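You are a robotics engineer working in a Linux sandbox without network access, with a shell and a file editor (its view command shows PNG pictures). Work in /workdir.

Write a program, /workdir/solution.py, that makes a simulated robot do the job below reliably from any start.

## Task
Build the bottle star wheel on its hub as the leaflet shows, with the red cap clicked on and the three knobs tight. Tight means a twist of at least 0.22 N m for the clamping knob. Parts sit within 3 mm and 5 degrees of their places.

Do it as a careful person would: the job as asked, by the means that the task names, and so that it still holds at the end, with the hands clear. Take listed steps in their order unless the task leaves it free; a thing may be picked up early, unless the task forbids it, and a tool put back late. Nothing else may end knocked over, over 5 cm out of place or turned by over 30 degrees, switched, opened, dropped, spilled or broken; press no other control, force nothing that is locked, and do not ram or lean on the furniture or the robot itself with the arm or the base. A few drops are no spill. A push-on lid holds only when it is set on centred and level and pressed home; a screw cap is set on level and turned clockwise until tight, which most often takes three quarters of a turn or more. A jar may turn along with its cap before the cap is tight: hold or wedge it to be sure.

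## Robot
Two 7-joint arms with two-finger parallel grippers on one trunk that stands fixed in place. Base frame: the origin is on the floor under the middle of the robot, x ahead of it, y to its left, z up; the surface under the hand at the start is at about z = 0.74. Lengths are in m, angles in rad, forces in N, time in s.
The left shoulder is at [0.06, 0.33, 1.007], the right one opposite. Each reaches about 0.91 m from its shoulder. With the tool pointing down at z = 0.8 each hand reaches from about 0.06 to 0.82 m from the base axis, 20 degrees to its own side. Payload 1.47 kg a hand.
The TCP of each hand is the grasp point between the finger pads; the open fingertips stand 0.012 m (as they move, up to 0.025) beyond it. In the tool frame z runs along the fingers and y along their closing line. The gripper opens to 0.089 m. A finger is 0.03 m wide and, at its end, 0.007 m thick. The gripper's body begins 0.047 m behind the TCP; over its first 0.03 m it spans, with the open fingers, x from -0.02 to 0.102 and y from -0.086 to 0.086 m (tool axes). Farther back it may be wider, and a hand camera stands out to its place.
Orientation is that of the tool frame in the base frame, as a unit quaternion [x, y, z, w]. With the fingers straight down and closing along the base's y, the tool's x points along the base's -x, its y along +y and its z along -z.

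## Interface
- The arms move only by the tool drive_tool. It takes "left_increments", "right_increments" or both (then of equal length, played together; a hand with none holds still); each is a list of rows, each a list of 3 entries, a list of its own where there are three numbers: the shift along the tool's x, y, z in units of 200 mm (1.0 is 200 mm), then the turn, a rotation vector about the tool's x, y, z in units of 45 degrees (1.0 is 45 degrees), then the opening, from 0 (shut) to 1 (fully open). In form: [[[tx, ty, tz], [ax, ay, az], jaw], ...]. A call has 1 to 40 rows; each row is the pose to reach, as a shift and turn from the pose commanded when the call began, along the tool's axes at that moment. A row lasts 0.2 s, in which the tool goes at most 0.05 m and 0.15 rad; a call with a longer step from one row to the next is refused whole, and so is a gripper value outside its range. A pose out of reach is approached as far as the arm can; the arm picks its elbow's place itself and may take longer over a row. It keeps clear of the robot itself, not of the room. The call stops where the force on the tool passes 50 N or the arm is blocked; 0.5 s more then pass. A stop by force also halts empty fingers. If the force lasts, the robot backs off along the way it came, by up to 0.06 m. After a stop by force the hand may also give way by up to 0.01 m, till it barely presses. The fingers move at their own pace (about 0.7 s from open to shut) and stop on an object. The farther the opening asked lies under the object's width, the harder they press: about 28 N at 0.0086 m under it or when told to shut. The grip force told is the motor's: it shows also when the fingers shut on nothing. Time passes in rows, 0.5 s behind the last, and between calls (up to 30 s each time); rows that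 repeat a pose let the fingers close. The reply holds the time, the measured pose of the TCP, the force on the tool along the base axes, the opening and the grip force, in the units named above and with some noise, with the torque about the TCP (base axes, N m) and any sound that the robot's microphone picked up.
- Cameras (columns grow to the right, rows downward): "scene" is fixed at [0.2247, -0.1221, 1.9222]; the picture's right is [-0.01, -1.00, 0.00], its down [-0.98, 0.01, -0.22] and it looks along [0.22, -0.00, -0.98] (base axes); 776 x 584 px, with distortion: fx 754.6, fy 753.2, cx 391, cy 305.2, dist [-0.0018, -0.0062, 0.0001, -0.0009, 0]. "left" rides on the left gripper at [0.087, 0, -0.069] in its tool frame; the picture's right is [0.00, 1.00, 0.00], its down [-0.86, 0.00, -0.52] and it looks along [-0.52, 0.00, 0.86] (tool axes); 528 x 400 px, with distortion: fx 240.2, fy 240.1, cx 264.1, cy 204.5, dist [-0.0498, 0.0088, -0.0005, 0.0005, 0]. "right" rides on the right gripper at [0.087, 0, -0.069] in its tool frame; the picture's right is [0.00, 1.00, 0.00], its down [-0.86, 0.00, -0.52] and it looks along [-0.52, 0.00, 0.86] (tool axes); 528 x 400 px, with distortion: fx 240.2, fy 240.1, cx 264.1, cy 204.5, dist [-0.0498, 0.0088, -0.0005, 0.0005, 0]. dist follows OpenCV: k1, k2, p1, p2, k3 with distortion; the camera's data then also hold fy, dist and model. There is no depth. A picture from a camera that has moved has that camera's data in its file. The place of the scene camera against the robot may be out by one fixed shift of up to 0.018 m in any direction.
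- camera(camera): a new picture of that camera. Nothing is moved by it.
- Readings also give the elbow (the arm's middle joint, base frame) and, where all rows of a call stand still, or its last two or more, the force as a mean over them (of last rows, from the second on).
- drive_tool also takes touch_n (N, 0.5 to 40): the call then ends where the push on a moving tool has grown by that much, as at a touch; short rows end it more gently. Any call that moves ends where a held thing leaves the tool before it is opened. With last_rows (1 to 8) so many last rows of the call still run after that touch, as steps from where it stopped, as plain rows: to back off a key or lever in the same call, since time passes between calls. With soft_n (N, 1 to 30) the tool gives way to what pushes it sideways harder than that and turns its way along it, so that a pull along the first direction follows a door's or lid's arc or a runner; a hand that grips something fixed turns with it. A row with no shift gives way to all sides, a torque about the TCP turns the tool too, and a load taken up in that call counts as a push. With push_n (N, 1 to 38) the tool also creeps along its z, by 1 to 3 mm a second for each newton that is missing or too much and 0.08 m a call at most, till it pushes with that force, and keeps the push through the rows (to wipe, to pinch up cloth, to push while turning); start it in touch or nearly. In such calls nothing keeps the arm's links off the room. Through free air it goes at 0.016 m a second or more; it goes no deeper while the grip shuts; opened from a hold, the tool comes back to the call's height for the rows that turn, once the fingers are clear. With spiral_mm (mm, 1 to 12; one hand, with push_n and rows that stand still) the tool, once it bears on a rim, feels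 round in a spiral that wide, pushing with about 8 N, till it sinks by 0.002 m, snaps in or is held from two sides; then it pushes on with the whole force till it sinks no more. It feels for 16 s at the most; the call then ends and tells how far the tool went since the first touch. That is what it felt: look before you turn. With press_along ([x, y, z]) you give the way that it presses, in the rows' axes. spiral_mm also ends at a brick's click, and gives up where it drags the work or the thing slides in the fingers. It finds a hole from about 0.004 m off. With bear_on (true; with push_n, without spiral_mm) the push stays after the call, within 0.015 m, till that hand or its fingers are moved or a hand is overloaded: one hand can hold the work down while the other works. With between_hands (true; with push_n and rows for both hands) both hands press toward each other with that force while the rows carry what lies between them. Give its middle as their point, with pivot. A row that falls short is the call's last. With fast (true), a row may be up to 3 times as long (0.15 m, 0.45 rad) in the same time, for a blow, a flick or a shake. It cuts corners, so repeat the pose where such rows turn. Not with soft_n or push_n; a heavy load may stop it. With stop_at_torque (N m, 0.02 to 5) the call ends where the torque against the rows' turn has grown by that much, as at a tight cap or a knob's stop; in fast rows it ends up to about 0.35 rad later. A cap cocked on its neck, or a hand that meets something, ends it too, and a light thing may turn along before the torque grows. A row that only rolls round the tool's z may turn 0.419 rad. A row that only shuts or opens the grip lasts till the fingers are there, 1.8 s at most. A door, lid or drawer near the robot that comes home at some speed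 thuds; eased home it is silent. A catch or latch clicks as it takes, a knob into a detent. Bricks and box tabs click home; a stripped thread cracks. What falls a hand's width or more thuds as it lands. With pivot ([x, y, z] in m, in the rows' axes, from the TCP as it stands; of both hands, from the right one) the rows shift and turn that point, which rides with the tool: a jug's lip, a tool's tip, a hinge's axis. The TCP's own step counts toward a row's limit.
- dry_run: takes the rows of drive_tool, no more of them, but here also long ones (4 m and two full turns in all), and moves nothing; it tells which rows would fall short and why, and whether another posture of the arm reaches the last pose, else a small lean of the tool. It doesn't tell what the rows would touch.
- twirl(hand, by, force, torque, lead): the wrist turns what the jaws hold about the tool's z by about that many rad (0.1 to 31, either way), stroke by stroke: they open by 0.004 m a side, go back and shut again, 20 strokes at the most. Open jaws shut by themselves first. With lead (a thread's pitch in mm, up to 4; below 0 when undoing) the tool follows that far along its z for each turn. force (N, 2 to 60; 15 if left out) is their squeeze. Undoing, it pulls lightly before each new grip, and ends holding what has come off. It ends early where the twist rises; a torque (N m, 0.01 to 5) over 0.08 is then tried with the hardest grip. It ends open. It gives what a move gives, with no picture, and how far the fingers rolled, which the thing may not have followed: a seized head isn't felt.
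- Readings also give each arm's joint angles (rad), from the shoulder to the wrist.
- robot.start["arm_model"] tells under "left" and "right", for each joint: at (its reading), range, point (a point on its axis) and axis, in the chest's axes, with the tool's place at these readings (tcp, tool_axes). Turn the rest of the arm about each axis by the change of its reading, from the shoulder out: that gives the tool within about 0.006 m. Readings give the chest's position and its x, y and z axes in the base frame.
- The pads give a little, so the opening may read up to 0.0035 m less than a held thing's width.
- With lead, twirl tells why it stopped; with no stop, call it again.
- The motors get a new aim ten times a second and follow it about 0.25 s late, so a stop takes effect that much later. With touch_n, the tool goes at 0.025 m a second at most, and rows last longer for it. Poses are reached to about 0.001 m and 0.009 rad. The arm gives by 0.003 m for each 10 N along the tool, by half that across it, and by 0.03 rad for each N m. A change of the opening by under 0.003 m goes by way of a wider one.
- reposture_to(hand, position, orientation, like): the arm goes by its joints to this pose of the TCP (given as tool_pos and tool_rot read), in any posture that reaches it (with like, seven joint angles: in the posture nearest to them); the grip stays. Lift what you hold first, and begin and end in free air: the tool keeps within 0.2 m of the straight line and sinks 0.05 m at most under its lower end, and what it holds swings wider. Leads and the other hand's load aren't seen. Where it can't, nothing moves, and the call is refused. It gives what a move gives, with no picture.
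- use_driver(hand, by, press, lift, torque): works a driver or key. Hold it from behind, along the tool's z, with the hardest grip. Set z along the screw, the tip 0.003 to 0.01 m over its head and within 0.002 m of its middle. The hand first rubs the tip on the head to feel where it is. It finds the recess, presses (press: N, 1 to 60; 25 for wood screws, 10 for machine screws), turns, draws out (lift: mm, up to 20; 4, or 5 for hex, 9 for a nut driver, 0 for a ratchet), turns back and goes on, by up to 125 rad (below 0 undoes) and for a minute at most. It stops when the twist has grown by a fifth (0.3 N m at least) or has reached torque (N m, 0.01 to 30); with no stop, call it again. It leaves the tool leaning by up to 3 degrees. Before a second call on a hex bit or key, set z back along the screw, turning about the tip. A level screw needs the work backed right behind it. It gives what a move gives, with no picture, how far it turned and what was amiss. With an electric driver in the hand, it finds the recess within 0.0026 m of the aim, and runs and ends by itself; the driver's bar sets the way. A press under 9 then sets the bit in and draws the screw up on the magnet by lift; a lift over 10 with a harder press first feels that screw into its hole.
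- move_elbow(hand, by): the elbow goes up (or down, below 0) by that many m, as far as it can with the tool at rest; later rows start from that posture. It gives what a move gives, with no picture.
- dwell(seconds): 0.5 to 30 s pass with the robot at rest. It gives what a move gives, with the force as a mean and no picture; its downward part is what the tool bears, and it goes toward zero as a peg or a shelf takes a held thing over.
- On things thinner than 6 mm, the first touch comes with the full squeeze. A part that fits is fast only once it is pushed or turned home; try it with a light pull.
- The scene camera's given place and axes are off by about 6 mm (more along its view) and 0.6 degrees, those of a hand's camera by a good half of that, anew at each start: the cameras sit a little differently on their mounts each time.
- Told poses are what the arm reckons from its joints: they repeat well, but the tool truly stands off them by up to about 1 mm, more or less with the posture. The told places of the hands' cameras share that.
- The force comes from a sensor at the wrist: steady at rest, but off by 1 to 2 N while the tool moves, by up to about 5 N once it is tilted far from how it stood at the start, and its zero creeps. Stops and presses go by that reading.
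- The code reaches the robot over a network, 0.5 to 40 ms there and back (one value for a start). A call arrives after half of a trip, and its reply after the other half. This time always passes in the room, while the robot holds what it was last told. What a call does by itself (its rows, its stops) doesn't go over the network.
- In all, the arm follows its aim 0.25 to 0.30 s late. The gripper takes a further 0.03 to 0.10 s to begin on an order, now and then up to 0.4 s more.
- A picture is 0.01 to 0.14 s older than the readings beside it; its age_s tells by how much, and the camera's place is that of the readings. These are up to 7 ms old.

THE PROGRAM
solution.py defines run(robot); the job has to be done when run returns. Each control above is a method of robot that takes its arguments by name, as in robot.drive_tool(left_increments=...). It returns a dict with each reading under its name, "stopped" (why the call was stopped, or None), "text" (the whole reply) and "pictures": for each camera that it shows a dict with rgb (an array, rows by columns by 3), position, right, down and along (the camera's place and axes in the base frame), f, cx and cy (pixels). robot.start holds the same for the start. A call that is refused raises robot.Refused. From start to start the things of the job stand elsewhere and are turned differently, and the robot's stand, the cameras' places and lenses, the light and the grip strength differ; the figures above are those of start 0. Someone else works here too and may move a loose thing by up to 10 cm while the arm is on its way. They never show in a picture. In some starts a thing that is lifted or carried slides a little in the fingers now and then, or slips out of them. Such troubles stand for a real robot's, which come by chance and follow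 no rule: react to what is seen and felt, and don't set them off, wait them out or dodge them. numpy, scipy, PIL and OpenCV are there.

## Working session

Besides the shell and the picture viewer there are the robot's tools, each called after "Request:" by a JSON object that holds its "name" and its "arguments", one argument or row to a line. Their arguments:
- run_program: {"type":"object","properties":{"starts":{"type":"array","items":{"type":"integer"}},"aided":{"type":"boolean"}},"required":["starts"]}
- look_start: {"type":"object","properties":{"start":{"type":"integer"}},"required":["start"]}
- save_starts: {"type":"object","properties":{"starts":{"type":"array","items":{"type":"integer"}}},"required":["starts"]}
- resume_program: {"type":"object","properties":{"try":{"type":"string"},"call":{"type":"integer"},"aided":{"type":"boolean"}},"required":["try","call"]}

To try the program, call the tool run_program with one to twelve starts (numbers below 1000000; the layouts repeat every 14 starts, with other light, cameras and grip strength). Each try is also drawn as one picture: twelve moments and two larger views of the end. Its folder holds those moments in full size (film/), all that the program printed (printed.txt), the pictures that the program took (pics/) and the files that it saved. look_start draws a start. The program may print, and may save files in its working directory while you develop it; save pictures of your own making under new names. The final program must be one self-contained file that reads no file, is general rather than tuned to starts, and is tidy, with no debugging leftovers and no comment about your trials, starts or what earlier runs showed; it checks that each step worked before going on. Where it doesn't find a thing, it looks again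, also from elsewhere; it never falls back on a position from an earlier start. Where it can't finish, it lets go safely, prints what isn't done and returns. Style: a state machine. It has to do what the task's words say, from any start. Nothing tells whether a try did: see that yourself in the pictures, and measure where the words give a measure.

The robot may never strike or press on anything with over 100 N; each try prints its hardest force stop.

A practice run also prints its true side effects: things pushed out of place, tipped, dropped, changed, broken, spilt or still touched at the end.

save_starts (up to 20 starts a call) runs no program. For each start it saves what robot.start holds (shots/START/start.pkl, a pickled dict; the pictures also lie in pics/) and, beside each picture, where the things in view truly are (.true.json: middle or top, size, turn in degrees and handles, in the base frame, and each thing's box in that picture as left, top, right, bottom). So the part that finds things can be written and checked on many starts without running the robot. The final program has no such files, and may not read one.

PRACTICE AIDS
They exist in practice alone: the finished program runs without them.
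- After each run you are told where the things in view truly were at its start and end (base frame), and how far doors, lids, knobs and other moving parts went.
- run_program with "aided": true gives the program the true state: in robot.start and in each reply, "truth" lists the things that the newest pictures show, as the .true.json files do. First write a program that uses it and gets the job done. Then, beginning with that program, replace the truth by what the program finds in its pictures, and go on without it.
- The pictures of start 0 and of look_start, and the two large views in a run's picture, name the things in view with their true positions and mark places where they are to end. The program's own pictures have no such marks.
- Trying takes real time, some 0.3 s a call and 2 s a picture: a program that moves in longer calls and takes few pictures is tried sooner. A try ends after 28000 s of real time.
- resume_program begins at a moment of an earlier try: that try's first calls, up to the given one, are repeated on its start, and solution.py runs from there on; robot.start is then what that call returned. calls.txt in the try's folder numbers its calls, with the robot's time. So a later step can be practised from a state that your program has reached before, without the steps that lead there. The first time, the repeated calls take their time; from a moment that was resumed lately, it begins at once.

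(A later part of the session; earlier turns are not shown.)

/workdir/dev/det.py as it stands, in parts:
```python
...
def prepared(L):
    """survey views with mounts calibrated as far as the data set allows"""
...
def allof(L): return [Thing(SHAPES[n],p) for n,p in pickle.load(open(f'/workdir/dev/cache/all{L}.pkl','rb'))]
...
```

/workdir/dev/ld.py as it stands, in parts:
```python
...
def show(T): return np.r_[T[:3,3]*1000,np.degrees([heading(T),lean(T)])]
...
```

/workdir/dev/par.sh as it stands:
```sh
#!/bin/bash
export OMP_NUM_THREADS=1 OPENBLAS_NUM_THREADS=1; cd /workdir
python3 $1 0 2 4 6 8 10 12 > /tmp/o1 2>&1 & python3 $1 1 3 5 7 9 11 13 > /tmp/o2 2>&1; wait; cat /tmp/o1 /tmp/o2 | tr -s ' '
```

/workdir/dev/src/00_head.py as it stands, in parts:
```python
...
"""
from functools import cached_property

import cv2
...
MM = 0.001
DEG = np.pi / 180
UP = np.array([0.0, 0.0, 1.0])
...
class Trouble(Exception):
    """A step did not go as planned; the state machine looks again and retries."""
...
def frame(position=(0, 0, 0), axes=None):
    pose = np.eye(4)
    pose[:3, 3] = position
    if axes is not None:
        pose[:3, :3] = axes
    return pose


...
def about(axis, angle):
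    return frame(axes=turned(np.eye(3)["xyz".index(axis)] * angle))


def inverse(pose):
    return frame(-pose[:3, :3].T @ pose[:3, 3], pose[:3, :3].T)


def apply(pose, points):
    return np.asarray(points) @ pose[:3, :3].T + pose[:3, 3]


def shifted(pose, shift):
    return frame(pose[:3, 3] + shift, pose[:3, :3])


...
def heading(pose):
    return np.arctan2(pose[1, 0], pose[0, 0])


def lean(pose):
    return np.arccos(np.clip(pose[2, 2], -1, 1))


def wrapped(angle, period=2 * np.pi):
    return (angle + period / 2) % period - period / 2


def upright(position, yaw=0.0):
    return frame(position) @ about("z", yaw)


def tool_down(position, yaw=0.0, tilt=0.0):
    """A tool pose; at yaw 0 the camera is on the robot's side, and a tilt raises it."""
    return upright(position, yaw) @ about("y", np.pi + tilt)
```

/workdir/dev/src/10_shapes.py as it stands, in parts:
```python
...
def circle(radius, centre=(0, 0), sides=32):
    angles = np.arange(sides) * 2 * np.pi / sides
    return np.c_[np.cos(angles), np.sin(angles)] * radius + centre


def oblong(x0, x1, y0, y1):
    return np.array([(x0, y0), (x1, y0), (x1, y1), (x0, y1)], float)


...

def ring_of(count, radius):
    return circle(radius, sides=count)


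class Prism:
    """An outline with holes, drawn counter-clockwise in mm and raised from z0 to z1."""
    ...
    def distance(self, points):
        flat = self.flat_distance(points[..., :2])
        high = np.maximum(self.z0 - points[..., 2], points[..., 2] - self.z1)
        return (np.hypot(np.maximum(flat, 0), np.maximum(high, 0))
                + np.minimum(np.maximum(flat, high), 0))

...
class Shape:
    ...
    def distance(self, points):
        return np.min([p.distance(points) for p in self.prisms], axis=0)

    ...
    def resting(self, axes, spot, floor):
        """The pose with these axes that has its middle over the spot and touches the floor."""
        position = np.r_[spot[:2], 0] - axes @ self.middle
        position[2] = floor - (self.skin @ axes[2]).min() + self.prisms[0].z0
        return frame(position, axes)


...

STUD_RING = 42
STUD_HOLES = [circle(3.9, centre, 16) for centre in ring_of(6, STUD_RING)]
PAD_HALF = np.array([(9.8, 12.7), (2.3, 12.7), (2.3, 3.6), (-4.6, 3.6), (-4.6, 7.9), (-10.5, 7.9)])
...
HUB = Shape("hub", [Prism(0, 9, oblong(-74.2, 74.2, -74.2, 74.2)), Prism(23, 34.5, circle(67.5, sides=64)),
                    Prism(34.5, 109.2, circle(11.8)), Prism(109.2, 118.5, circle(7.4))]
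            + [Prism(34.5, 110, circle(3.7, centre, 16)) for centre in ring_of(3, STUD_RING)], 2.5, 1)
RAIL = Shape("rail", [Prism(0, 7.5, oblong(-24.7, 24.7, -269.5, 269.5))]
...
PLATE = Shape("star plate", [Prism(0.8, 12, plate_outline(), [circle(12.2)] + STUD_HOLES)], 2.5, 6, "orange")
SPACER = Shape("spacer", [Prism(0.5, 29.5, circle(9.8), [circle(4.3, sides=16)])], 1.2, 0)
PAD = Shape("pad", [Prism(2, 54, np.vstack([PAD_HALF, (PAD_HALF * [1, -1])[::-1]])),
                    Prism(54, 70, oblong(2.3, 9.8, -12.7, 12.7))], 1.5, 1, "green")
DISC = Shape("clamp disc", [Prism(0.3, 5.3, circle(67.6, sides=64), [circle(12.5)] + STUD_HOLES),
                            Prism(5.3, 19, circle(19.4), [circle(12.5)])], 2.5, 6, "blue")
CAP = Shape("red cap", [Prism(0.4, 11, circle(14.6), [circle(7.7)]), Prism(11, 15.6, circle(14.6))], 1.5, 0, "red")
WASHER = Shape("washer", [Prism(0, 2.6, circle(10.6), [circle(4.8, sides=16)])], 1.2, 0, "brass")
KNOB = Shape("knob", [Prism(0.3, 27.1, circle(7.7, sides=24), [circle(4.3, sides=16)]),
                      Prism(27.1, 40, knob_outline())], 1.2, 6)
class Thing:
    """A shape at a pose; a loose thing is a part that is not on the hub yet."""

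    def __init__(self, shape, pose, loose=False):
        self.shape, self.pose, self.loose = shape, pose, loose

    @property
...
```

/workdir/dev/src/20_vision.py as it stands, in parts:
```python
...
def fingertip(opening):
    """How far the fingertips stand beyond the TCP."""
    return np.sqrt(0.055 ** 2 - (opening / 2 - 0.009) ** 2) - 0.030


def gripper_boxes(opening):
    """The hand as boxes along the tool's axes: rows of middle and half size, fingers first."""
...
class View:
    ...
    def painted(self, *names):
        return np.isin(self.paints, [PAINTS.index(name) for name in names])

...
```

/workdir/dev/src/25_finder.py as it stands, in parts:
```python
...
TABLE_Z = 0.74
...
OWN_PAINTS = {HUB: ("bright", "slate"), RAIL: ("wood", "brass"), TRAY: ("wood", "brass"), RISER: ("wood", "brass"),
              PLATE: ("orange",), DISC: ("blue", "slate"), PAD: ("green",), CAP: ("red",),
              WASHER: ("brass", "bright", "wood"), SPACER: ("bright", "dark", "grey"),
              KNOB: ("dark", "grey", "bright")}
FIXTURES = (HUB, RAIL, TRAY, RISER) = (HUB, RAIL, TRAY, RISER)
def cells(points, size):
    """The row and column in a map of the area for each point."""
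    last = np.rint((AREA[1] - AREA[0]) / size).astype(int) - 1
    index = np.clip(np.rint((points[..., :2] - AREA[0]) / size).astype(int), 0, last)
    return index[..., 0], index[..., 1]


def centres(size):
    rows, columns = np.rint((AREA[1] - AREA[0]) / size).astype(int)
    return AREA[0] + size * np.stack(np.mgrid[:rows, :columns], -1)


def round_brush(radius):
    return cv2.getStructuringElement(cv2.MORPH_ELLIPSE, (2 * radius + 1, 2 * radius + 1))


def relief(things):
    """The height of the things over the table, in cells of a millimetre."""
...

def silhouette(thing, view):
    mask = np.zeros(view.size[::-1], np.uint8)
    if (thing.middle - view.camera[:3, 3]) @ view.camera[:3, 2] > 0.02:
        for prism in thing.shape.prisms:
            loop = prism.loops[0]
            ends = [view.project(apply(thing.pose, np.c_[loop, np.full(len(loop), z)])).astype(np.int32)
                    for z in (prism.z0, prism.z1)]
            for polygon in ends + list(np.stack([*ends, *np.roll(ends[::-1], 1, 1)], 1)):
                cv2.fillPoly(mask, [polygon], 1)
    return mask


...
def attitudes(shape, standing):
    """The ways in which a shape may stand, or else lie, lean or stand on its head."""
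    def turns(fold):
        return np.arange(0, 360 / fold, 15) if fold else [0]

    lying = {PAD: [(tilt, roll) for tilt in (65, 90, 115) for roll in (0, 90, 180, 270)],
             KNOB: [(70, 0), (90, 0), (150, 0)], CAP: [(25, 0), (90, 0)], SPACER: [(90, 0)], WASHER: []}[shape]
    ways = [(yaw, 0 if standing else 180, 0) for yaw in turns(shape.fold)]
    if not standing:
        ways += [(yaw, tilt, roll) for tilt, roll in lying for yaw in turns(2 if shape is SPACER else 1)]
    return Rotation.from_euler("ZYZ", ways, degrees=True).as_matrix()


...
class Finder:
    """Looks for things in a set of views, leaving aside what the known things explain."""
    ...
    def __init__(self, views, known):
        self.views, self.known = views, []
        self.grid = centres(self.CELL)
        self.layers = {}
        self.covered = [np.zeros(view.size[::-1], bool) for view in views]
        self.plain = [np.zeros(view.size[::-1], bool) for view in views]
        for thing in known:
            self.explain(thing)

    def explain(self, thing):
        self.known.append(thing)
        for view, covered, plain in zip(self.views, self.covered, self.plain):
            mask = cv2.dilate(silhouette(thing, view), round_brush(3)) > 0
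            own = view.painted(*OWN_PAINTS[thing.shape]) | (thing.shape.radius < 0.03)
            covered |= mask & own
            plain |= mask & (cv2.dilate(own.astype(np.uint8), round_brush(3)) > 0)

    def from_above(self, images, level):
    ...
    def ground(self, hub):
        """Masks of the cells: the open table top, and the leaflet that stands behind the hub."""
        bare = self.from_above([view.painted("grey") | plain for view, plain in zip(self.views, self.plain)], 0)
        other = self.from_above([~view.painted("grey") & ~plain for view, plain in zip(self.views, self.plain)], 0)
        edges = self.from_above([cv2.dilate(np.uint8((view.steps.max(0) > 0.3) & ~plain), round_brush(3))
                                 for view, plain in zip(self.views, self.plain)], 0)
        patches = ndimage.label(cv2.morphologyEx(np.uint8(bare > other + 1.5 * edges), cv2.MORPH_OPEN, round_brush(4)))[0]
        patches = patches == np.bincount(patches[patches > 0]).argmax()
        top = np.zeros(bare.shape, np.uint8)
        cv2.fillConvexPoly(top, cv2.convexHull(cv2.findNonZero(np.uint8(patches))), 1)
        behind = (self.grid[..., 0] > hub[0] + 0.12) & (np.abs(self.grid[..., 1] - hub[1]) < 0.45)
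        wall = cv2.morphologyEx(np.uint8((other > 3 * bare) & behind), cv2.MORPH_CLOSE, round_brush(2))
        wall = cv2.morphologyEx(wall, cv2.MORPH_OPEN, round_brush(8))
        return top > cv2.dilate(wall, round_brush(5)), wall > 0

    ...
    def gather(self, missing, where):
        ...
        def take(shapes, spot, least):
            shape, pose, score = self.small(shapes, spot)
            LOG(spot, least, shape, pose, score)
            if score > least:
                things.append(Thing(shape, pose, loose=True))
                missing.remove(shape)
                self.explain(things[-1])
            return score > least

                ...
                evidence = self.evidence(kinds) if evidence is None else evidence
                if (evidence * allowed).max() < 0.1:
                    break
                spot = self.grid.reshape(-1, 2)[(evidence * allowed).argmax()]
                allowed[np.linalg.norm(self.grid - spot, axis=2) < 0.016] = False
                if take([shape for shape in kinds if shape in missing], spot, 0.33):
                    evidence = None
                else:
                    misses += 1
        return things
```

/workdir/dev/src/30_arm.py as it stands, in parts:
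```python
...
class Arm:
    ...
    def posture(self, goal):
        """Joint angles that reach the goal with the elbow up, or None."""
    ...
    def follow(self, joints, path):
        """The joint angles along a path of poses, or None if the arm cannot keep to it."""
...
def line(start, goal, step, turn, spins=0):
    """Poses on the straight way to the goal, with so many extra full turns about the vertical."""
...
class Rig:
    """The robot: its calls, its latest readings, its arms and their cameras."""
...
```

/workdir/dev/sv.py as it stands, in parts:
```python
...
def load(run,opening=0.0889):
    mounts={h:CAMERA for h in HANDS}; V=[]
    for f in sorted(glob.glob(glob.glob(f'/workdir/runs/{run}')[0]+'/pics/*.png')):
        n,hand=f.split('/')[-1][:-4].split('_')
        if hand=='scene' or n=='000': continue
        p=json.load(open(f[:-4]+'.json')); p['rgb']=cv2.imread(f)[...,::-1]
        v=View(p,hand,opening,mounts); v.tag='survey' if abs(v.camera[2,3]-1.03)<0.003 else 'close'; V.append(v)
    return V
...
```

View /workdir/view/a.png

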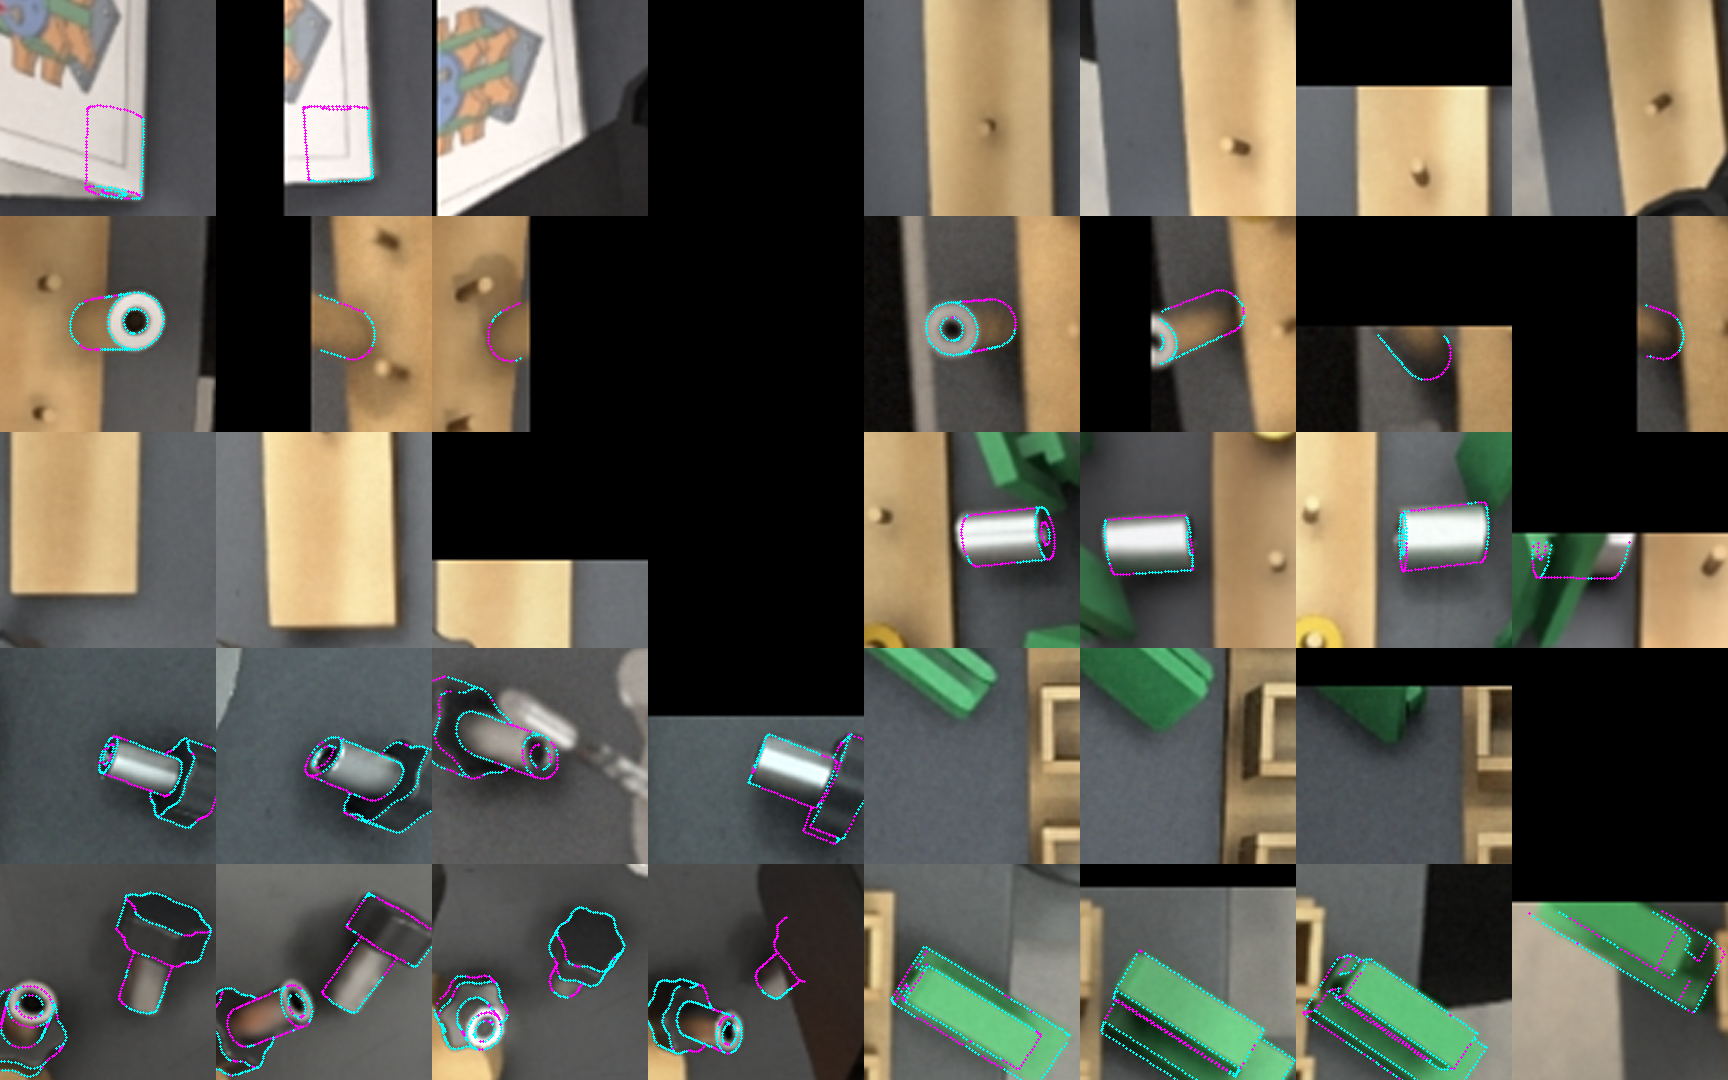

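```bash
cd /workdir
python3 - <<'E'
p='dev/src/00_head.py'; s=open(p).read()
s=s.replace('from functools import cached_property\n','from functools import cached_property, lru_cache\nfrom itertools import islice, product\n')
open(p,'w').write(s)
p='dev/src/10_shapes.py'; s=open(p).read()
s=s.replace('''            + [Prism(34.5, 110, circle(3.7, centre, 16)) for centre in ring_of(3, STUD_RING)], 2.5, 1)''','''            + [Prism(34.5, 110, circle(3.7, centre, 16)) for centre in STUDS]
            + [Prism(9, 13, circle(5, centre, 12)) for centre in oblong(-62, 62, -62, 62)], 2.5, 1)''')
s=s.replace("STUD_RING = 42\nSTUD_HOLES = [circle(3.9, centre, 16) for centre in ring_of(6, STUD_RING)]","STUDS = circle(42, sides=3)\nSTUD_HOLES = [circle(3.9, centre, 16) for centre in circle(42, sides=6)]")
s=s.replace('''def ring_of(count, radius):
    return circle(radius, sides=count)


''','')
s=s.replace('''    def __init__(self, shape, pose, loose=False):
        self.shape, self.pose, self.loose = shape, pose, loose
''','''    def __init__(self, shape, pose, loose=False, merit=1.0):
        if shape in (PLATE, SPACER, WASHER) and pose[2, 2] < -0.2:
            pose = pose @ frame(2 * shape.middle) @ about("x", np.pi)
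        self.shape, self.pose, self.loose, self.merit = shape, pose, loose, merit
        self.moves = 0
''')
open(p,'w').write(s)
p='dev/src/25_finder.py'; s=open(p).read()
s=s.replace('''WASHER: ("brass", "bright", "wood"), SPACER: ("bright", "dark", "grey"),
              KNOB: ("dark", "grey", "bright")}''','''WASHER: ("brass", "bright", "wood"), SPACER: ("bright", "dark", "grey", "wood", "orange"),
              KNOB: ("dark", "grey", "bright")}''')
s=s.replace('''def silhouette(thing, view):''','''def silhouette(thing, view, first=0):''').replace("for prism in thing.shape.prisms:\n            loop","for prism in thing.shape.prisms[first:]:\n            loop")
s=s.replace('''            own = view.painted(*OWN_PAINTS[thing.shape]) | (thing.shape.radius < 0.03)
''','''            own = view.painted(*OWN_PAINTS[thing.shape]) | (thing.shape.radius < 0.03)
            if thing.shape is HUB:
                own = view.painted("slate") | (cv2.dilate(silhouette(thing, view, 1), round_brush(2)) > 0)
''')
s=s.replace('''    ways = [(yaw, 0 if standing else 180, 0) for yaw in turns(shape.fold)]
    if not standing:
        ways += [(yaw, tilt, roll) for tilt, roll in lying for yaw in turns(2 if shape is SPACER else 1)]
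    return Rotation.from_euler("ZYZ", ways, degrees=True).as_matrix()
''','''    if standing:
        ways = [(yaw, 0, 0) for yaw in turns(shape.fold)]
    else:
        ways = [(yaw, tilt, roll) for tilt, roll in lying for yaw in turns(2 if shape is SPACER else 1)]
        ways += [(yaw, 180, 0) for yaw in turns(shape.fold) if shape not in (SPACER, WASHER)]
    return [(upright(0, yaw * DEG) @ about("y", tilt * DEG) @ about("z", roll * DEG))[:3, :3] for yaw, tilt, roll in ways]
''')
s=s.replace("things.append(Thing(shape, pose, loose=True))","things.append(Thing(shape, pose, True, score))")
s=s.replace("wall = cv2.morphologyEx(wall, cv2.MORPH_OPEN, round_brush(8))\n        return top > cv2.dilate(wall, round_brush(5)), wall > 0","wall = cv2.morphologyEx(wall, cv2.MORPH_OPEN, np.ones((13, 13)))\n        return top > cv2.dilate(wall, np.ones((15, 15))), wall > 0")
s=s.replace("            LOG(spot, least, shape, pose, score)\n","")
s=s.replace('''                else:
                    misses += 1
''','''                else:
                    misses += 1
                    self.unsure.append(spot)
''').replace("        self.layers = {}\n","        self.layers, self.unsure = {}, []\n")
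open(p,'w').write(s)
E
cat > dev/src/40_plan.py <<'E'


# ---------------------------------------------------------------- room for the hand

MARGINS = (1, 2, 3, 5, 8)     # mm that the hand keeps off things when it grips or lets go
TRAVEL_MARGIN = 25            # mm that it keeps off them on its way
JAW_GAP = 0.005               # between each open finger and the part


@lru_cache(maxsize=None)
def gripper_points(millimetres):
    """Points all over the hand at this opening, close together on the fingers."""
    points = []
    for box in gripper_boxes(millimetres * MM):
        spacing = 4 * MM if box[2] > -0.02 else 8 * MM if box[2] > -0.1 else 16 * MM
        steps = [np.linspace(-1, 1, int(2 * half / spacing) + 2) for half in box[3:]]
        grid = np.stack(np.meshgrid(*steps), -1).reshape(-1, 3)
        points.append(box[:3] + grid[np.abs(grid).max(1) == 1] * box[3:])
    return np.vstack(points)


def hand_points(*openings):
    return np.vstack([gripper_points(round(opening / MM)) for opening in openings])


class Room:
    """The heights that the hand has to stay above, grown sideways by several margins."""

    def __init__(self, things, wall):
        heights = relief(things) / MM
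        heights = np.where(heights > 0, np.minimum(heights + 1.5, 255), 0).astype(np.uint8)
        heights |= cv2.resize(np.uint8(wall) * 255, heights.shape[::-1], interpolation=cv2.INTER_NEAREST)
        self.grown = {margin: cv2.dilate(heights, round_brush(margin)) for margin in (0, *MARGINS)}
        self.grown[TRAVEL_MARGIN] = cv2.dilate(heights, np.ones((2 * TRAVEL_MARGIN,) * 2))

    def lack(self, points, margin):
        """How far the points have to rise to be clear; below zero if they are."""
        return (TABLE_Z + MM * self.grown[margin][cells(points, MM)] - points[..., 2]).max(-1)

    def clearance(self, points):
        """The widest margin that the points keep, 0 if they would touch something."""
        points = points[points[:, 2] < TABLE_Z + 0.26]
        return next((margin for margin in MARGINS[::-1] if self.lack(points, margin) <= 0), 0)

    def rise(self, path, points):
        """The height of the tool at which these points of it pass along the path."""
        def needed(spot):
            return max(self.lack(spot, TRAVEL_MARGIN), TABLE_Z + 0.06 - spot[:, 2].min()) + TRAVEL_MARGIN * MM

        return max(pose[2, 3] + needed(apply(pose, points[::3])) for pose in path)

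    def route(self, arm, start, joints, goal, points, step=0.04, turn=0.13):
        """A way up, across and down to the goal that the arm can follow, and its joints there."""
        for spins in (0, 1, -1):
            height = max(self.rise([start] + line(start, goal, 0.02, 0.15, spins), points), min(start[2, 3], goal[2, 3]))
            ends = [shifted(pose, UP * max(0, height - pose[2, 3])) for pose in (start, goal)]
            path = ((line(start, ends[0], 0.025, turn) + ends[:1]) * bool(height > start[2, 3])
                    + line(*ends, step, turn, spins) + line(ends[1], goal, 0.025, turn))
            trail = arm.follow(joints, path)
            if trail:
                return path, trail[-1]
        return None, None


# ---------------------------------------------------------------- grips

class Pinch:
    """Two opposite places where a shape can be squeezed, in mm and degrees.

    The fingers close across width along one of the azimuths (any, if None), on a patch
    of this breadth round the centre between two heights.  In a grip for fitting the
    part, the tool is along its axis with the fingertips at the height tip.
    """

    def __init__(self, width, heights, tip=None, azimuths=None, centre=(0, 0), breadth=0):
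        self.width, self.tip, self.azimuths = width * MM, tip, azimuths
        self.centre = np.r_[centre, 0] * MM
        self.patch = np.array(list(product(np.linspace(-breadth / 2, breadth / 2, 3), np.arange(*heights, 1.0)))) * MM

    def frames(self, pose):
        """Frames on the part whose y is a closing line, for the part at this pose."""
        level = np.degrees(np.arctan2(pose[2, 1], pose[2, 0])) + 90 if abs(pose[2, 2]) < 0.99 else -np.degrees(heading(pose))
        return [upright(self.centre, (azimuth - 90) * DEG) for azimuth in self.azimuths or level + np.arange(0, 360, 15)]


PINCHES = {SPACER: [Pinch(20, (1, 30), 18)],
           PAD: [Pinch(7.5, (55, 70), 57.5, (0, 180), (6.05, 0), 24), Pinch(25.4, (3, 70), 57.5, (90, 270), (6.05, 0), 7),
                 Pinch(20.3, (3, 54), None, (0, 180), (-0.35, 0), 15)],
           DISC: [Pinch(39.5, (7, 20), 11)],
           CAP: [Pinch(29.6, (1, 16), 5)],
           WASHER: [Pinch(21.6, (0, 3), -0.7), Pinch(21.6, (0, 3), 0.4)],
           KNOB: [Pinch(30, (28, 41), 31, range(30, 360, 60)), Pinch(33, (28, 41)), Pinch(15.6, (1, 27))]}


class Plan:
    """A move of a thing by an arm; hold is the tool's pose on the thing, seat is where it is fitted."""

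    def __init__(self, arm, thing, hold, width, goal, seat=None, droop=0.0):
        self.arm, self.thing, self.hold, self.width = arm, thing, hold, width
        self.goal, self.seat, self.droop = goal, seat, droop

    @property
    def opening(self):
        return self.width + 2 * JAW_GAP

    def points(self):
        """The hand and its load, along the tool's axes."""
        return np.vstack([hand_points(self.width), apply(inverse(self.hold), self.thing.shape.skin)])


def slides_off(shape, pose, hold, width):
    """Whether the fingers squeeze nothing but the pinch, and open ones pass the part straight up."""
    shut, parted = (apply(hold, hand_points(opening)[::2]) for opening in (width + 2 * MM, width + 2 * JAW_GAP))
    rising = parted + np.arange(0, 2 * shape.reach, 5 * MM)[:, None, None] * pose[2, :3]
    near = [points[np.linalg.norm(points - shape.middle, axis=-1) < shape.reach + 2 * MM] for points in (shut, rising)]
    return shape.distance(near[0]).min(initial=1) > -0.6 * MM and shape.distance(near[1]).min(initial=1) > 1.2 * MM


def fitting_grips(thing):
    for pinch in PINCHES[thing.shape]:
        if pinch.tip is not None:
            for base in pinch.frames(thing.pose):
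                yield base @ frame(UP * (pinch.tip * MM + fingertip(pinch.width))) @ about("y", np.pi), pinch


def turning_grips(thing, room, leans):
    """Grips from which the thing can be set down at one of these leans: score, hold, width, axes."""
    offsets = np.array(list(product(np.arange(-40, 41, 2), np.arange(-70, 71, 2)))) * MM
    for pinch in PINCHES[thing.shape]:
        tips = np.array(list(product((-0.0155, 0, 0.0155), (-1, 1), (0, 1, 2), (0, -0.011, -0.03))))
        tips = np.c_[tips[:, 0], tips[:, 1] * (pinch.width / 2 + tips[:, 2] * (JAW_GAP + 0.007) / 2), tips[:, 3]]
        for base, slant, rest in product(pinch.frames(thing.pose), np.arange(-180, 180, 15), leans):
            tool = about("y", np.pi + slant * DEG)
            source = thing.pose @ base @ tool
            tilts = np.degrees(np.arctan2(source[2, 0], -source[2, 2])), wrapped(slant + rest, 360)
            if abs(source[2, 1]) > 0.3 or not all(-47 < tilt < 62 for tilt in tilts):
                continue
            patch = pinch.patch @ tool[np.ix_((0, 2), (0, 2))] - offsets[:, None]
            covered = (np.abs(patch[..., 0]) < 0.014) & (patch[..., 1] < -0.5 * MM) & (patch[..., 1] > -0.03)
            length = covered.sum(1) / 3
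            usable = np.flatnonzero(length >= min(7, len(pinch.patch) / 3 - 1))
            fingers = tips + np.insert(offsets[usable], 1, 0, 1)[:, None]
            axes = (about("y", rest * DEG) @ inverse(base))[:3, :3]
            landed = thing.shape.resting(axes, np.zeros(2), 0) @ base @ tool
            free = (room.lack(apply(source, fingers), 2) < -1.5 * MM) & (apply(landed, fingers)[..., 2].min(1) > 2 * MM)
            if free.any():
                usable = usable[free]
                middle = (patch[usable] * covered[usable, :, None]).sum(1) / covered[usable].sum(1)[:, None]
                scores = np.minimum(length[usable], 16) - 150 * np.linalg.norm(middle + (0, 0.01), axis=1)
                side, deep = offsets[usable[scores.argmax()]]
                hold = base @ tool @ frame((side, 0, deep - fingertip(pinch.width)))
                yield scores.max() - 0.002 * np.sum((np.array(tilts) - 5) ** 2), hold, pinch.width, axes


# ---------------------------------------------------------------- handling a star plate

# A plate is held by the tip of one arm, where it would swivel if it were carried level.
# So it is tipped up as it is lifted, laid on the far stud, and levelled on that.
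PLATE_WIDTH = 0.028
PLATE_HOLD = frame((0.111, 0, fingertip(PLATE_WIDTH))) @ about("y", np.pi)
HINGE = frame((0.103, 0, 0.006))
STUD_TOP = 0.112


def drooped(angle):
    return HINGE @ about("y", -angle) @ inverse(HINGE)


def tipping(room, pose, hold, droop):
    """The tool's way from the grip until the plate hangs clear, however far it may swivel."""
    path, rise = [], 0.0
    for angle in np.arange(3, 76, 3) * DEG:
        plate = pose @ drooped(angle)
        rise = max(rise, 0.1 * np.sin(angle), room.lack(apply(plate, PLATE.skin), 0) + 2 * MM)
        rise = max(rise, apply(pose, PLATE.skin)[:, 2].min() - apply(plate, PLATE.skin)[:, 2].min())
        path.append(shifted(pose @ drooped(min(angle, droop)) @ hold, UP * rise))
    return path


def levelling(level, hold, droop, swivel):
    """The tool's way while the plate, hanging at droop + swivel, is levelled on the far stud."""
    path = []
    for share in np.linspace(1, 0, int((droop + swivel) / (3 * DEG)) + 2):
        angle = share * (droop + swivel)
        hinge = (-0.042, 0, 0) + apply(about("y", -angle), (0.145 + 0.025 * np.sin(angle), 0, 0.006))
        path.append(level @ frame(hinge - HINGE[:3, 3]) @ drooped(share * droop) @ hold)
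    return path


def hanging_points(hold, droop):
    plates = [apply(inverse(hold) @ drooped(angle * DEG - droop), PLATE.skin) for angle in (droop / DEG, 45, 75)]
    return np.vstack([hand_points(PLATE_WIDTH), *plates])


# ---------------------------------------------------------------- choosing the next move

class Seat:
    """Where a part belongs; it meets its guide at the height entry and is let go at the height drop."""

    def __init__(self, shape, base, offset, entry, drop):
        self.shape, self.base, self.offset, self.entry, self.drop = shape, base, offset, entry * MM, drop * MM

    @property
    def pose(self):
        return self.base.pose @ self.offset

    def turns(self):
        return np.arange(self.shape.fold or 24) * 2 * np.pi / (self.shape.fold or 24)


class Planner:
    """Plans on what is known of the table."""

    def __init__(self, arms, things, wall, bare):
        self.arms, self.things, self.wall, self.bare = arms, things, wall, bare
        self.hub = next(thing for thing in things if thing.shape is HUB)
        self.rooms = {}

    def room(self, without=None):
        if without not in self.rooms:
            self.rooms[without] = Room([thing for thing in self.things if thing is not without], self.wall)
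        return self.rooms[without]

    def covered(self, thing):
        others = [other for other in self.things if other.loose and other is not thing
                  and np.linalg.norm(other.middle - thing.middle) < other.shape.reach + thing.shape.reach]
        top = thing.middle + 0.85 * (thing.skin - thing.middle)
        return bool(others) and (TABLE_Z + relief(others)[cells(top, MM)] - top[:, 2]).max() > 8 * MM

    def next_move(self, seats):
        """The fitting of a part if one can be fitted, else a move that makes way for that."""
        shape = seats[0].shape
        loose = sorted((thing for thing in self.things if thing.loose),
                       key=lambda thing: np.linalg.norm(thing.middle - self.hub.middle))
        parts = [thing for thing in loose if thing.shape is shape]
        small = [thing for thing in loose if thing.shape is not PLATE]
        if shape is PLATE:
            under = [thing for thing in small if np.linalg.norm((thing.middle - self.hub.middle)[:2]) < 0.135]
            plans = map(self.setting_down, under) if under else (self.laying(thing, seats[0]) for thing in parts)
        else:
            parts.sort(key=lambda thing: self.arms[0].posture(tool_down(thing.middle, np.pi / 2 * self.arms[0].side)) is None)
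            plans = (self.fitting(thing, seats) for thing in parts)
        in_way = [other for other in small if other not in parts and other.moves < 2
                  and any(other.shape.distance(apply(inverse(other.pose), part.skin)).min() < 0.06 for part in parts)]
        for attempts in (plans, (self.setting_down(thing) for thing in parts if shape is not PLATE), map(self.setting_down, in_way)):
            for plan in filter(None, attempts):
                return plan
        raise Trouble(f"no way to fit a {shape.name}")

    def fitting(self, thing, seats):
        if lean(thing.pose) > 30 * DEG or self.covered(thing):
            return None
        room, options = self.room(thing), []
        for hold, pinch in fitting_grips(thing):
            points = hand_points(pinch.width, pinch.width + 2 * JAW_GAP)
            source = room.clearance(apply(thing.pose @ hold, points))
            if source < 2 or not slides_off(thing.shape, thing.pose, hold, pinch.width):
                continue
            for number, seat in enumerate(seats):
                for turn in seat.turns()[::1 if thing.shape.fold else 2]:
                    goal = seat.pose @ upright(UP * seat.drop, turn)
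                    target = room.clearance(apply(goal @ hold, points))
                    swing = abs(wrapped(heading(goal @ hold) - heading(thing.pose @ hold)))
                    score = min(source, 5) + min(target, 5) + (source + target) / 8 - 0.4 * swing
                    score -= 2 * PINCHES[thing.shape].index(pinch) + 0.5 * number
                    if target >= 1:
                        options.append((score, hold, pinch.width, goal, seat))
        options.sort(key=lambda option: -option[0])
        for arm in self.arms:
            reaches = lru_cache(None)(lambda key: arm.posture(np.frombuffer(key).reshape(4, 4)) is not None)
            for _, hold, width, goal, seat in options:
                poses = thing.pose @ hold, goal @ hold, shifted(goal @ hold, UP * (seat.entry + 0.04))
                if all(reaches(np.round(pose, 4).tobytes()) for pose in poses):
                    return Plan(arm, thing, hold, width, goal, seat)
        return None

    def free_spots(self, thing):
        """Clear places on the table within reach of the arm that is nearest the hub, the handiest first."""
        grid = centres(Finder.CELL)
        free = self.bare & (self.room(thing).grown[2][cells(grid, MM)] == 0)
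        space = cv2.distanceTransform(np.uint8(free), cv2.DIST_L2, 5)[::6, ::6].ravel() * Finder.CELL
        spots = grid[::6, ::6].reshape(-1, 2)
        away = np.linalg.norm(spots - self.hub.middle[:2], axis=1)
        shoulder = min((arm.shoulder for arm in self.arms), key=lambda point: np.linalg.norm(point - self.hub.middle))
        good = ((space > thing.shape.reach + 0.008) & (away > 0.15 + thing.shape.radius)
                & (np.linalg.norm(spots - shoulder[:2], axis=1) < 0.65))
        cost = away + 0.5 * np.linalg.norm(spots - thing.middle[:2], axis=1) - 5 * np.minimum(space, 0.05)
        return spots[good][np.argsort(cost[good])]

    def landing(self, arm, thing, hold, width, axes):
        """A pose on a free spot at which the arm can set the thing down, or None."""
        room, points = self.room(thing), hand_points(width, width + 2 * JAW_GAP)
        facing = heading(thing.pose @ hold) - heading(frame(axes=axes) @ hold)
        for spot in self.free_spots(thing)[:240:3]:
            for turn in (0, 30, -30, 60, -60, 90, -90, 120, -120, 150, -150, 180):
                goal = thing.shape.resting(about("z", facing + turn * DEG)[:3, :3] @ axes, spot, TABLE_Z)
                if room.lack(apply(shifted(goal @ hold, UP * MM), points), 8) <= 0:
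                    if all(arm.posture(shifted(goal @ hold, UP * rise)) is not None for rise in (0, 0.12)):
                        return goal
        return None

    def setting_down(self, thing):
        """A move to a free spot that leaves the thing upright, or at least no worse than it is."""
        if self.covered(thing) or thing.moves > 5:
            return None
        room = self.room(thing)
        choices = [(0,), (90, -90), (180,)][:1 + round(lean(thing.pose) / (90 * DEG))]
        for leans in choices:
            grips = sorted(turning_grips(thing, room, leans), key=lambda grip: -grip[0])
            for least in (3, 2):
                usable = ((hold, width, axes) for _, hold, width, axes in grips
                          if room.clearance(apply(thing.pose @ hold, hand_points(width, width + 2 * JAW_GAP))) >= least
                          and slides_off(thing.shape, thing.pose, hold, width)
                          and slides_off(thing.shape, frame(axes=axes), hold, width))
                for (hold, width, axes), arm in product(islice(usable, 30), self.arms):
                    if all(arm.posture(shifted(thing.pose @ hold, UP * rise)) is not None for rise in (0, 0.1)):
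                        goal = self.landing(arm, thing, hold, width, axes)
                        if goal is not None:
                            return Plan(arm, thing, hold, width, goal)
        return None

    def laying(self, thing, seat):
        """The fitting of a plate, carried as steeply as an arm can manage."""
        room, pose = self.room(thing), thing.pose
        points = hand_points(PLATE_WIDTH, PLATE_WIDTH + 2 * JAW_GAP)
        for droop, flip, arm in product(np.radians((55, 45, 30, 15, 0)), (0, np.pi), self.arms):
            hold, options = PLATE_HOLD @ about("z", flip), []
            for tip, side in product(np.radians(range(0, 360, 60)), np.radians((60, 180, 300))):
                source, goal = pose @ about("z", tip), seat.pose @ about("z", side)
                clear = min(room.clearance(apply(shifted(end @ hold, UP * 2 * MM), points)) for end in (source, goal))
                if clear >= 2:
                    options.append((abs(wrapped(heading(goal) - heading(source))) - 0.3 * clear, source, goal))
            for _, source, goal in sorted(options, key=lambda option: option[0]):
                if self.can_lay(arm, room, source, goal, hold, droop):
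                    turn = inverse(pose) @ source
                    thing.pose = source
                    return Plan(arm, thing, hold, PLATE_WIDTH, goal, seat, droop)
        return None

    def can_lay(self, arm, room, source, goal, hold, droop):
        level = shifted(goal, UP * (self.hub.pose[2, 3] + STUD_TOP - goal[2, 3]))
        up, down = tipping(room, source, hold, droop), levelling(level, hold, droop, 60 * DEG - droop)
        joints = arm.posture(source @ hold)
        if joints is None or any(arm.posture(pose) is None for pose in (goal @ hold, up[-1], down[0])):
            return False
        if room.clearance(np.vstack([apply(shifted(pose, UP * 3 * MM), hand_points(PLATE_WIDTH)) for pose in up[::3] + down[::3]])) < 1:
            return False
        trail = arm.follow(joints, up)
        joints = trail and room.route(arm, up[-1], trail[-1], down[0], hanging_points(hold, droop))[1]
        return joints is not None and arm.follow(joints, down + line(down[-1], goal @ hold, 0.02, 0.1)) is not None


def stages(hub, fitted):
    """Yields the seats of each step of the leaflet in turn."""
    def on_studs(shape, height, drop):
        return [Seat(shape, hub, frame(np.r_[stud, height] * MM), STUD_TOP / MM - height, drop) for stud in STUDS]

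    def on_post(shape, height, entry, drop):
        return [Seat(shape, hub, frame(UP * height * MM), entry - height, drop)]

    yield on_post(PLATE, 35, 112, 1)
    yield on_studs(SPACER, 47, 0.5)
    yield on_post(PLATE, 77, 112, 1)
    plate = [thing for thing in fitted if thing.shape is PLATE][-1]
    yield [Seat(PAD, plate, about("z", angle * DEG) @ frame((0.0699, 0, -0.042)), 54, 0.5) for angle in range(30, 360, 60)]
    yield on_post(DISC, 89, 112, 0.5)
    yield on_post(CAP, 110, 120, 0)
    yield on_studs(WASHER, 95, 2.5)
    yield on_studs(KNOB, 97.6, 0)
E
sed -i '/turn = inverse(pose) @ source/d' dev/src/40_plan.py
cat > dev/simplan.py <<'E'
exec(open('/workdir/dev/det.py').read())
class FakeRobot:
    def __init__(s,L): s.start=pickle.load(open(f'/workdir/shots/{L}/start.pkl','rb'))
def bare_of(F,top):
    spots=np.array([t.middle[:2] for t in F.known]); hull=np.zeros(top.shape,np.uint8)
    cv2.fillConvexPoly(hull,cv2.convexHull(np.stack(cells(spots,F.CELL)[::-1],1).astype(np.int32)),1)
    return top&(hull>0)
def simulate(L,things,top,wall,bare,verbose=True):
    rig=Rig(FakeRobot(L)); hub=[t for t in things if t.shape is HUB][0]; fitted=[]; arms=rig.arms[::-1]; out=[]
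    for seats in stages(hub,fitted):
        while seats:
            if not any(t.loose and t.shape is seats[0].shape for t in things): out.append('MISSING '+seats[0].shape.name); break
            t0=time.time()
            try: plan=Planner(arms,things,wall,bare).next_move(seats)
            except Trouble as e: out.append('FAIL '+str(e)+str([show(t.pose).round() for t in things if t.loose and t.shape is seats[0].shape])); break
            t=plan.thing; arms=sorted(arms,key=lambda a:a is not plan.arm)
            tl=lambda T:'%.0f'%np.degrees(np.arctan2(T[2,0],-T[2,2]))
            d=f'{plan.arm.hand[0].upper()}:{t.shape.name.split()[-1]}'
            if t.shape is PLATE: d+='(D%.0f psi%.0f%s)'%(plan.droop/DEG,heading(plan.goal)/DEG,' out' if plan.hold[0,0]>0 else '')
            elif not plan.seat: d+='[%.0f>%.0f w%.0f tilt %s>%s to %s]'%(lean(t.pose)/DEG,lean(plan.goal)/DEG,plan.width/MM,tl(t.pose@plan.hold),tl(plan.goal@plan.hold),(plan.goal[:2,3]*100).round().astype(int))
            elif t.shape is PAD: d+='%.0f'%(plan.width/MM)
            if time.time()-t0>4: d+='<%.0fs>'%(time.time()-t0)
            out.append(d)
            if plan.seat: t.pose=shifted(plan.goal,-UP*(plan.goal[2,3]-plan.seat.pose[2,3])); t.loose=False; fitted.append(t); seats.remove(plan.seat)
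            else: t.pose=plan.goal; t.moves+=1
    print(L,' '.join(out),flush=True)
if __name__=='__main__':
  for L in map(int,sys.argv[1:]):
    V,S=prepared(L); things=allof(L)
    for t in things: t.loose=t.shape not in FIXTURES
    F=Finder(S,things); top,wall=F.ground([t for t in things if t.shape is HUB][0].pose[:3,3])
    simulate(L,things,top,wall,bare_of(F,top))
E
time python3 dev/simplan.py 10
```

```text
10 R:spacer[0>0 w20 tilt 0>-0 to [41  6]] R:knob[180>90 w16 tilt 45>-45 to [ 39 -19]] R:cap[0>0 w30 tilt 0>-0 to [ 39 -14]] R:spacer[0>0 w20 tilt 0>-0 to [ 52 -21]] R:plate(D55 psi60) R:spacer R:spacer R:spacer L:plate(D55 psi60) L:pad8 L:pad8 L:pad8 L:pad8 L:pad8 L:pad8 R:disc R:cap R:washer R:washer R:washer R:knob[90>90 w33 tilt 15>15 to [ 39 -17]] L:knob[90>90 w30 tilt -0>-0 to [ 39 -17]] L:knob[90>90 w30 tilt -0>-0 to [ 39 -17]] L:knob[90>90 w30 tilt -0>-0 to [ 39 -17]] L:knob[90>90 w30 tilt -0>-0 to [ 39 -17]] L:knob[88>90 w33 tilt 2>-0 to [46  9]] L:knob[90>0 w33 tilt -30>60 to [44  9]] L:knob R:knob[180>90 w16 tilt -45>45 to [ 46 -21]] R:knob[90>0 w33 tilt -30>60 to [ 48 -21]] R:knob FAIL no way to fit a knob[array([ 388., -173.,  756.,   82.,   90.])]
real	0m17.871s
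user	0m21.231s
sys	0m0.340s
```

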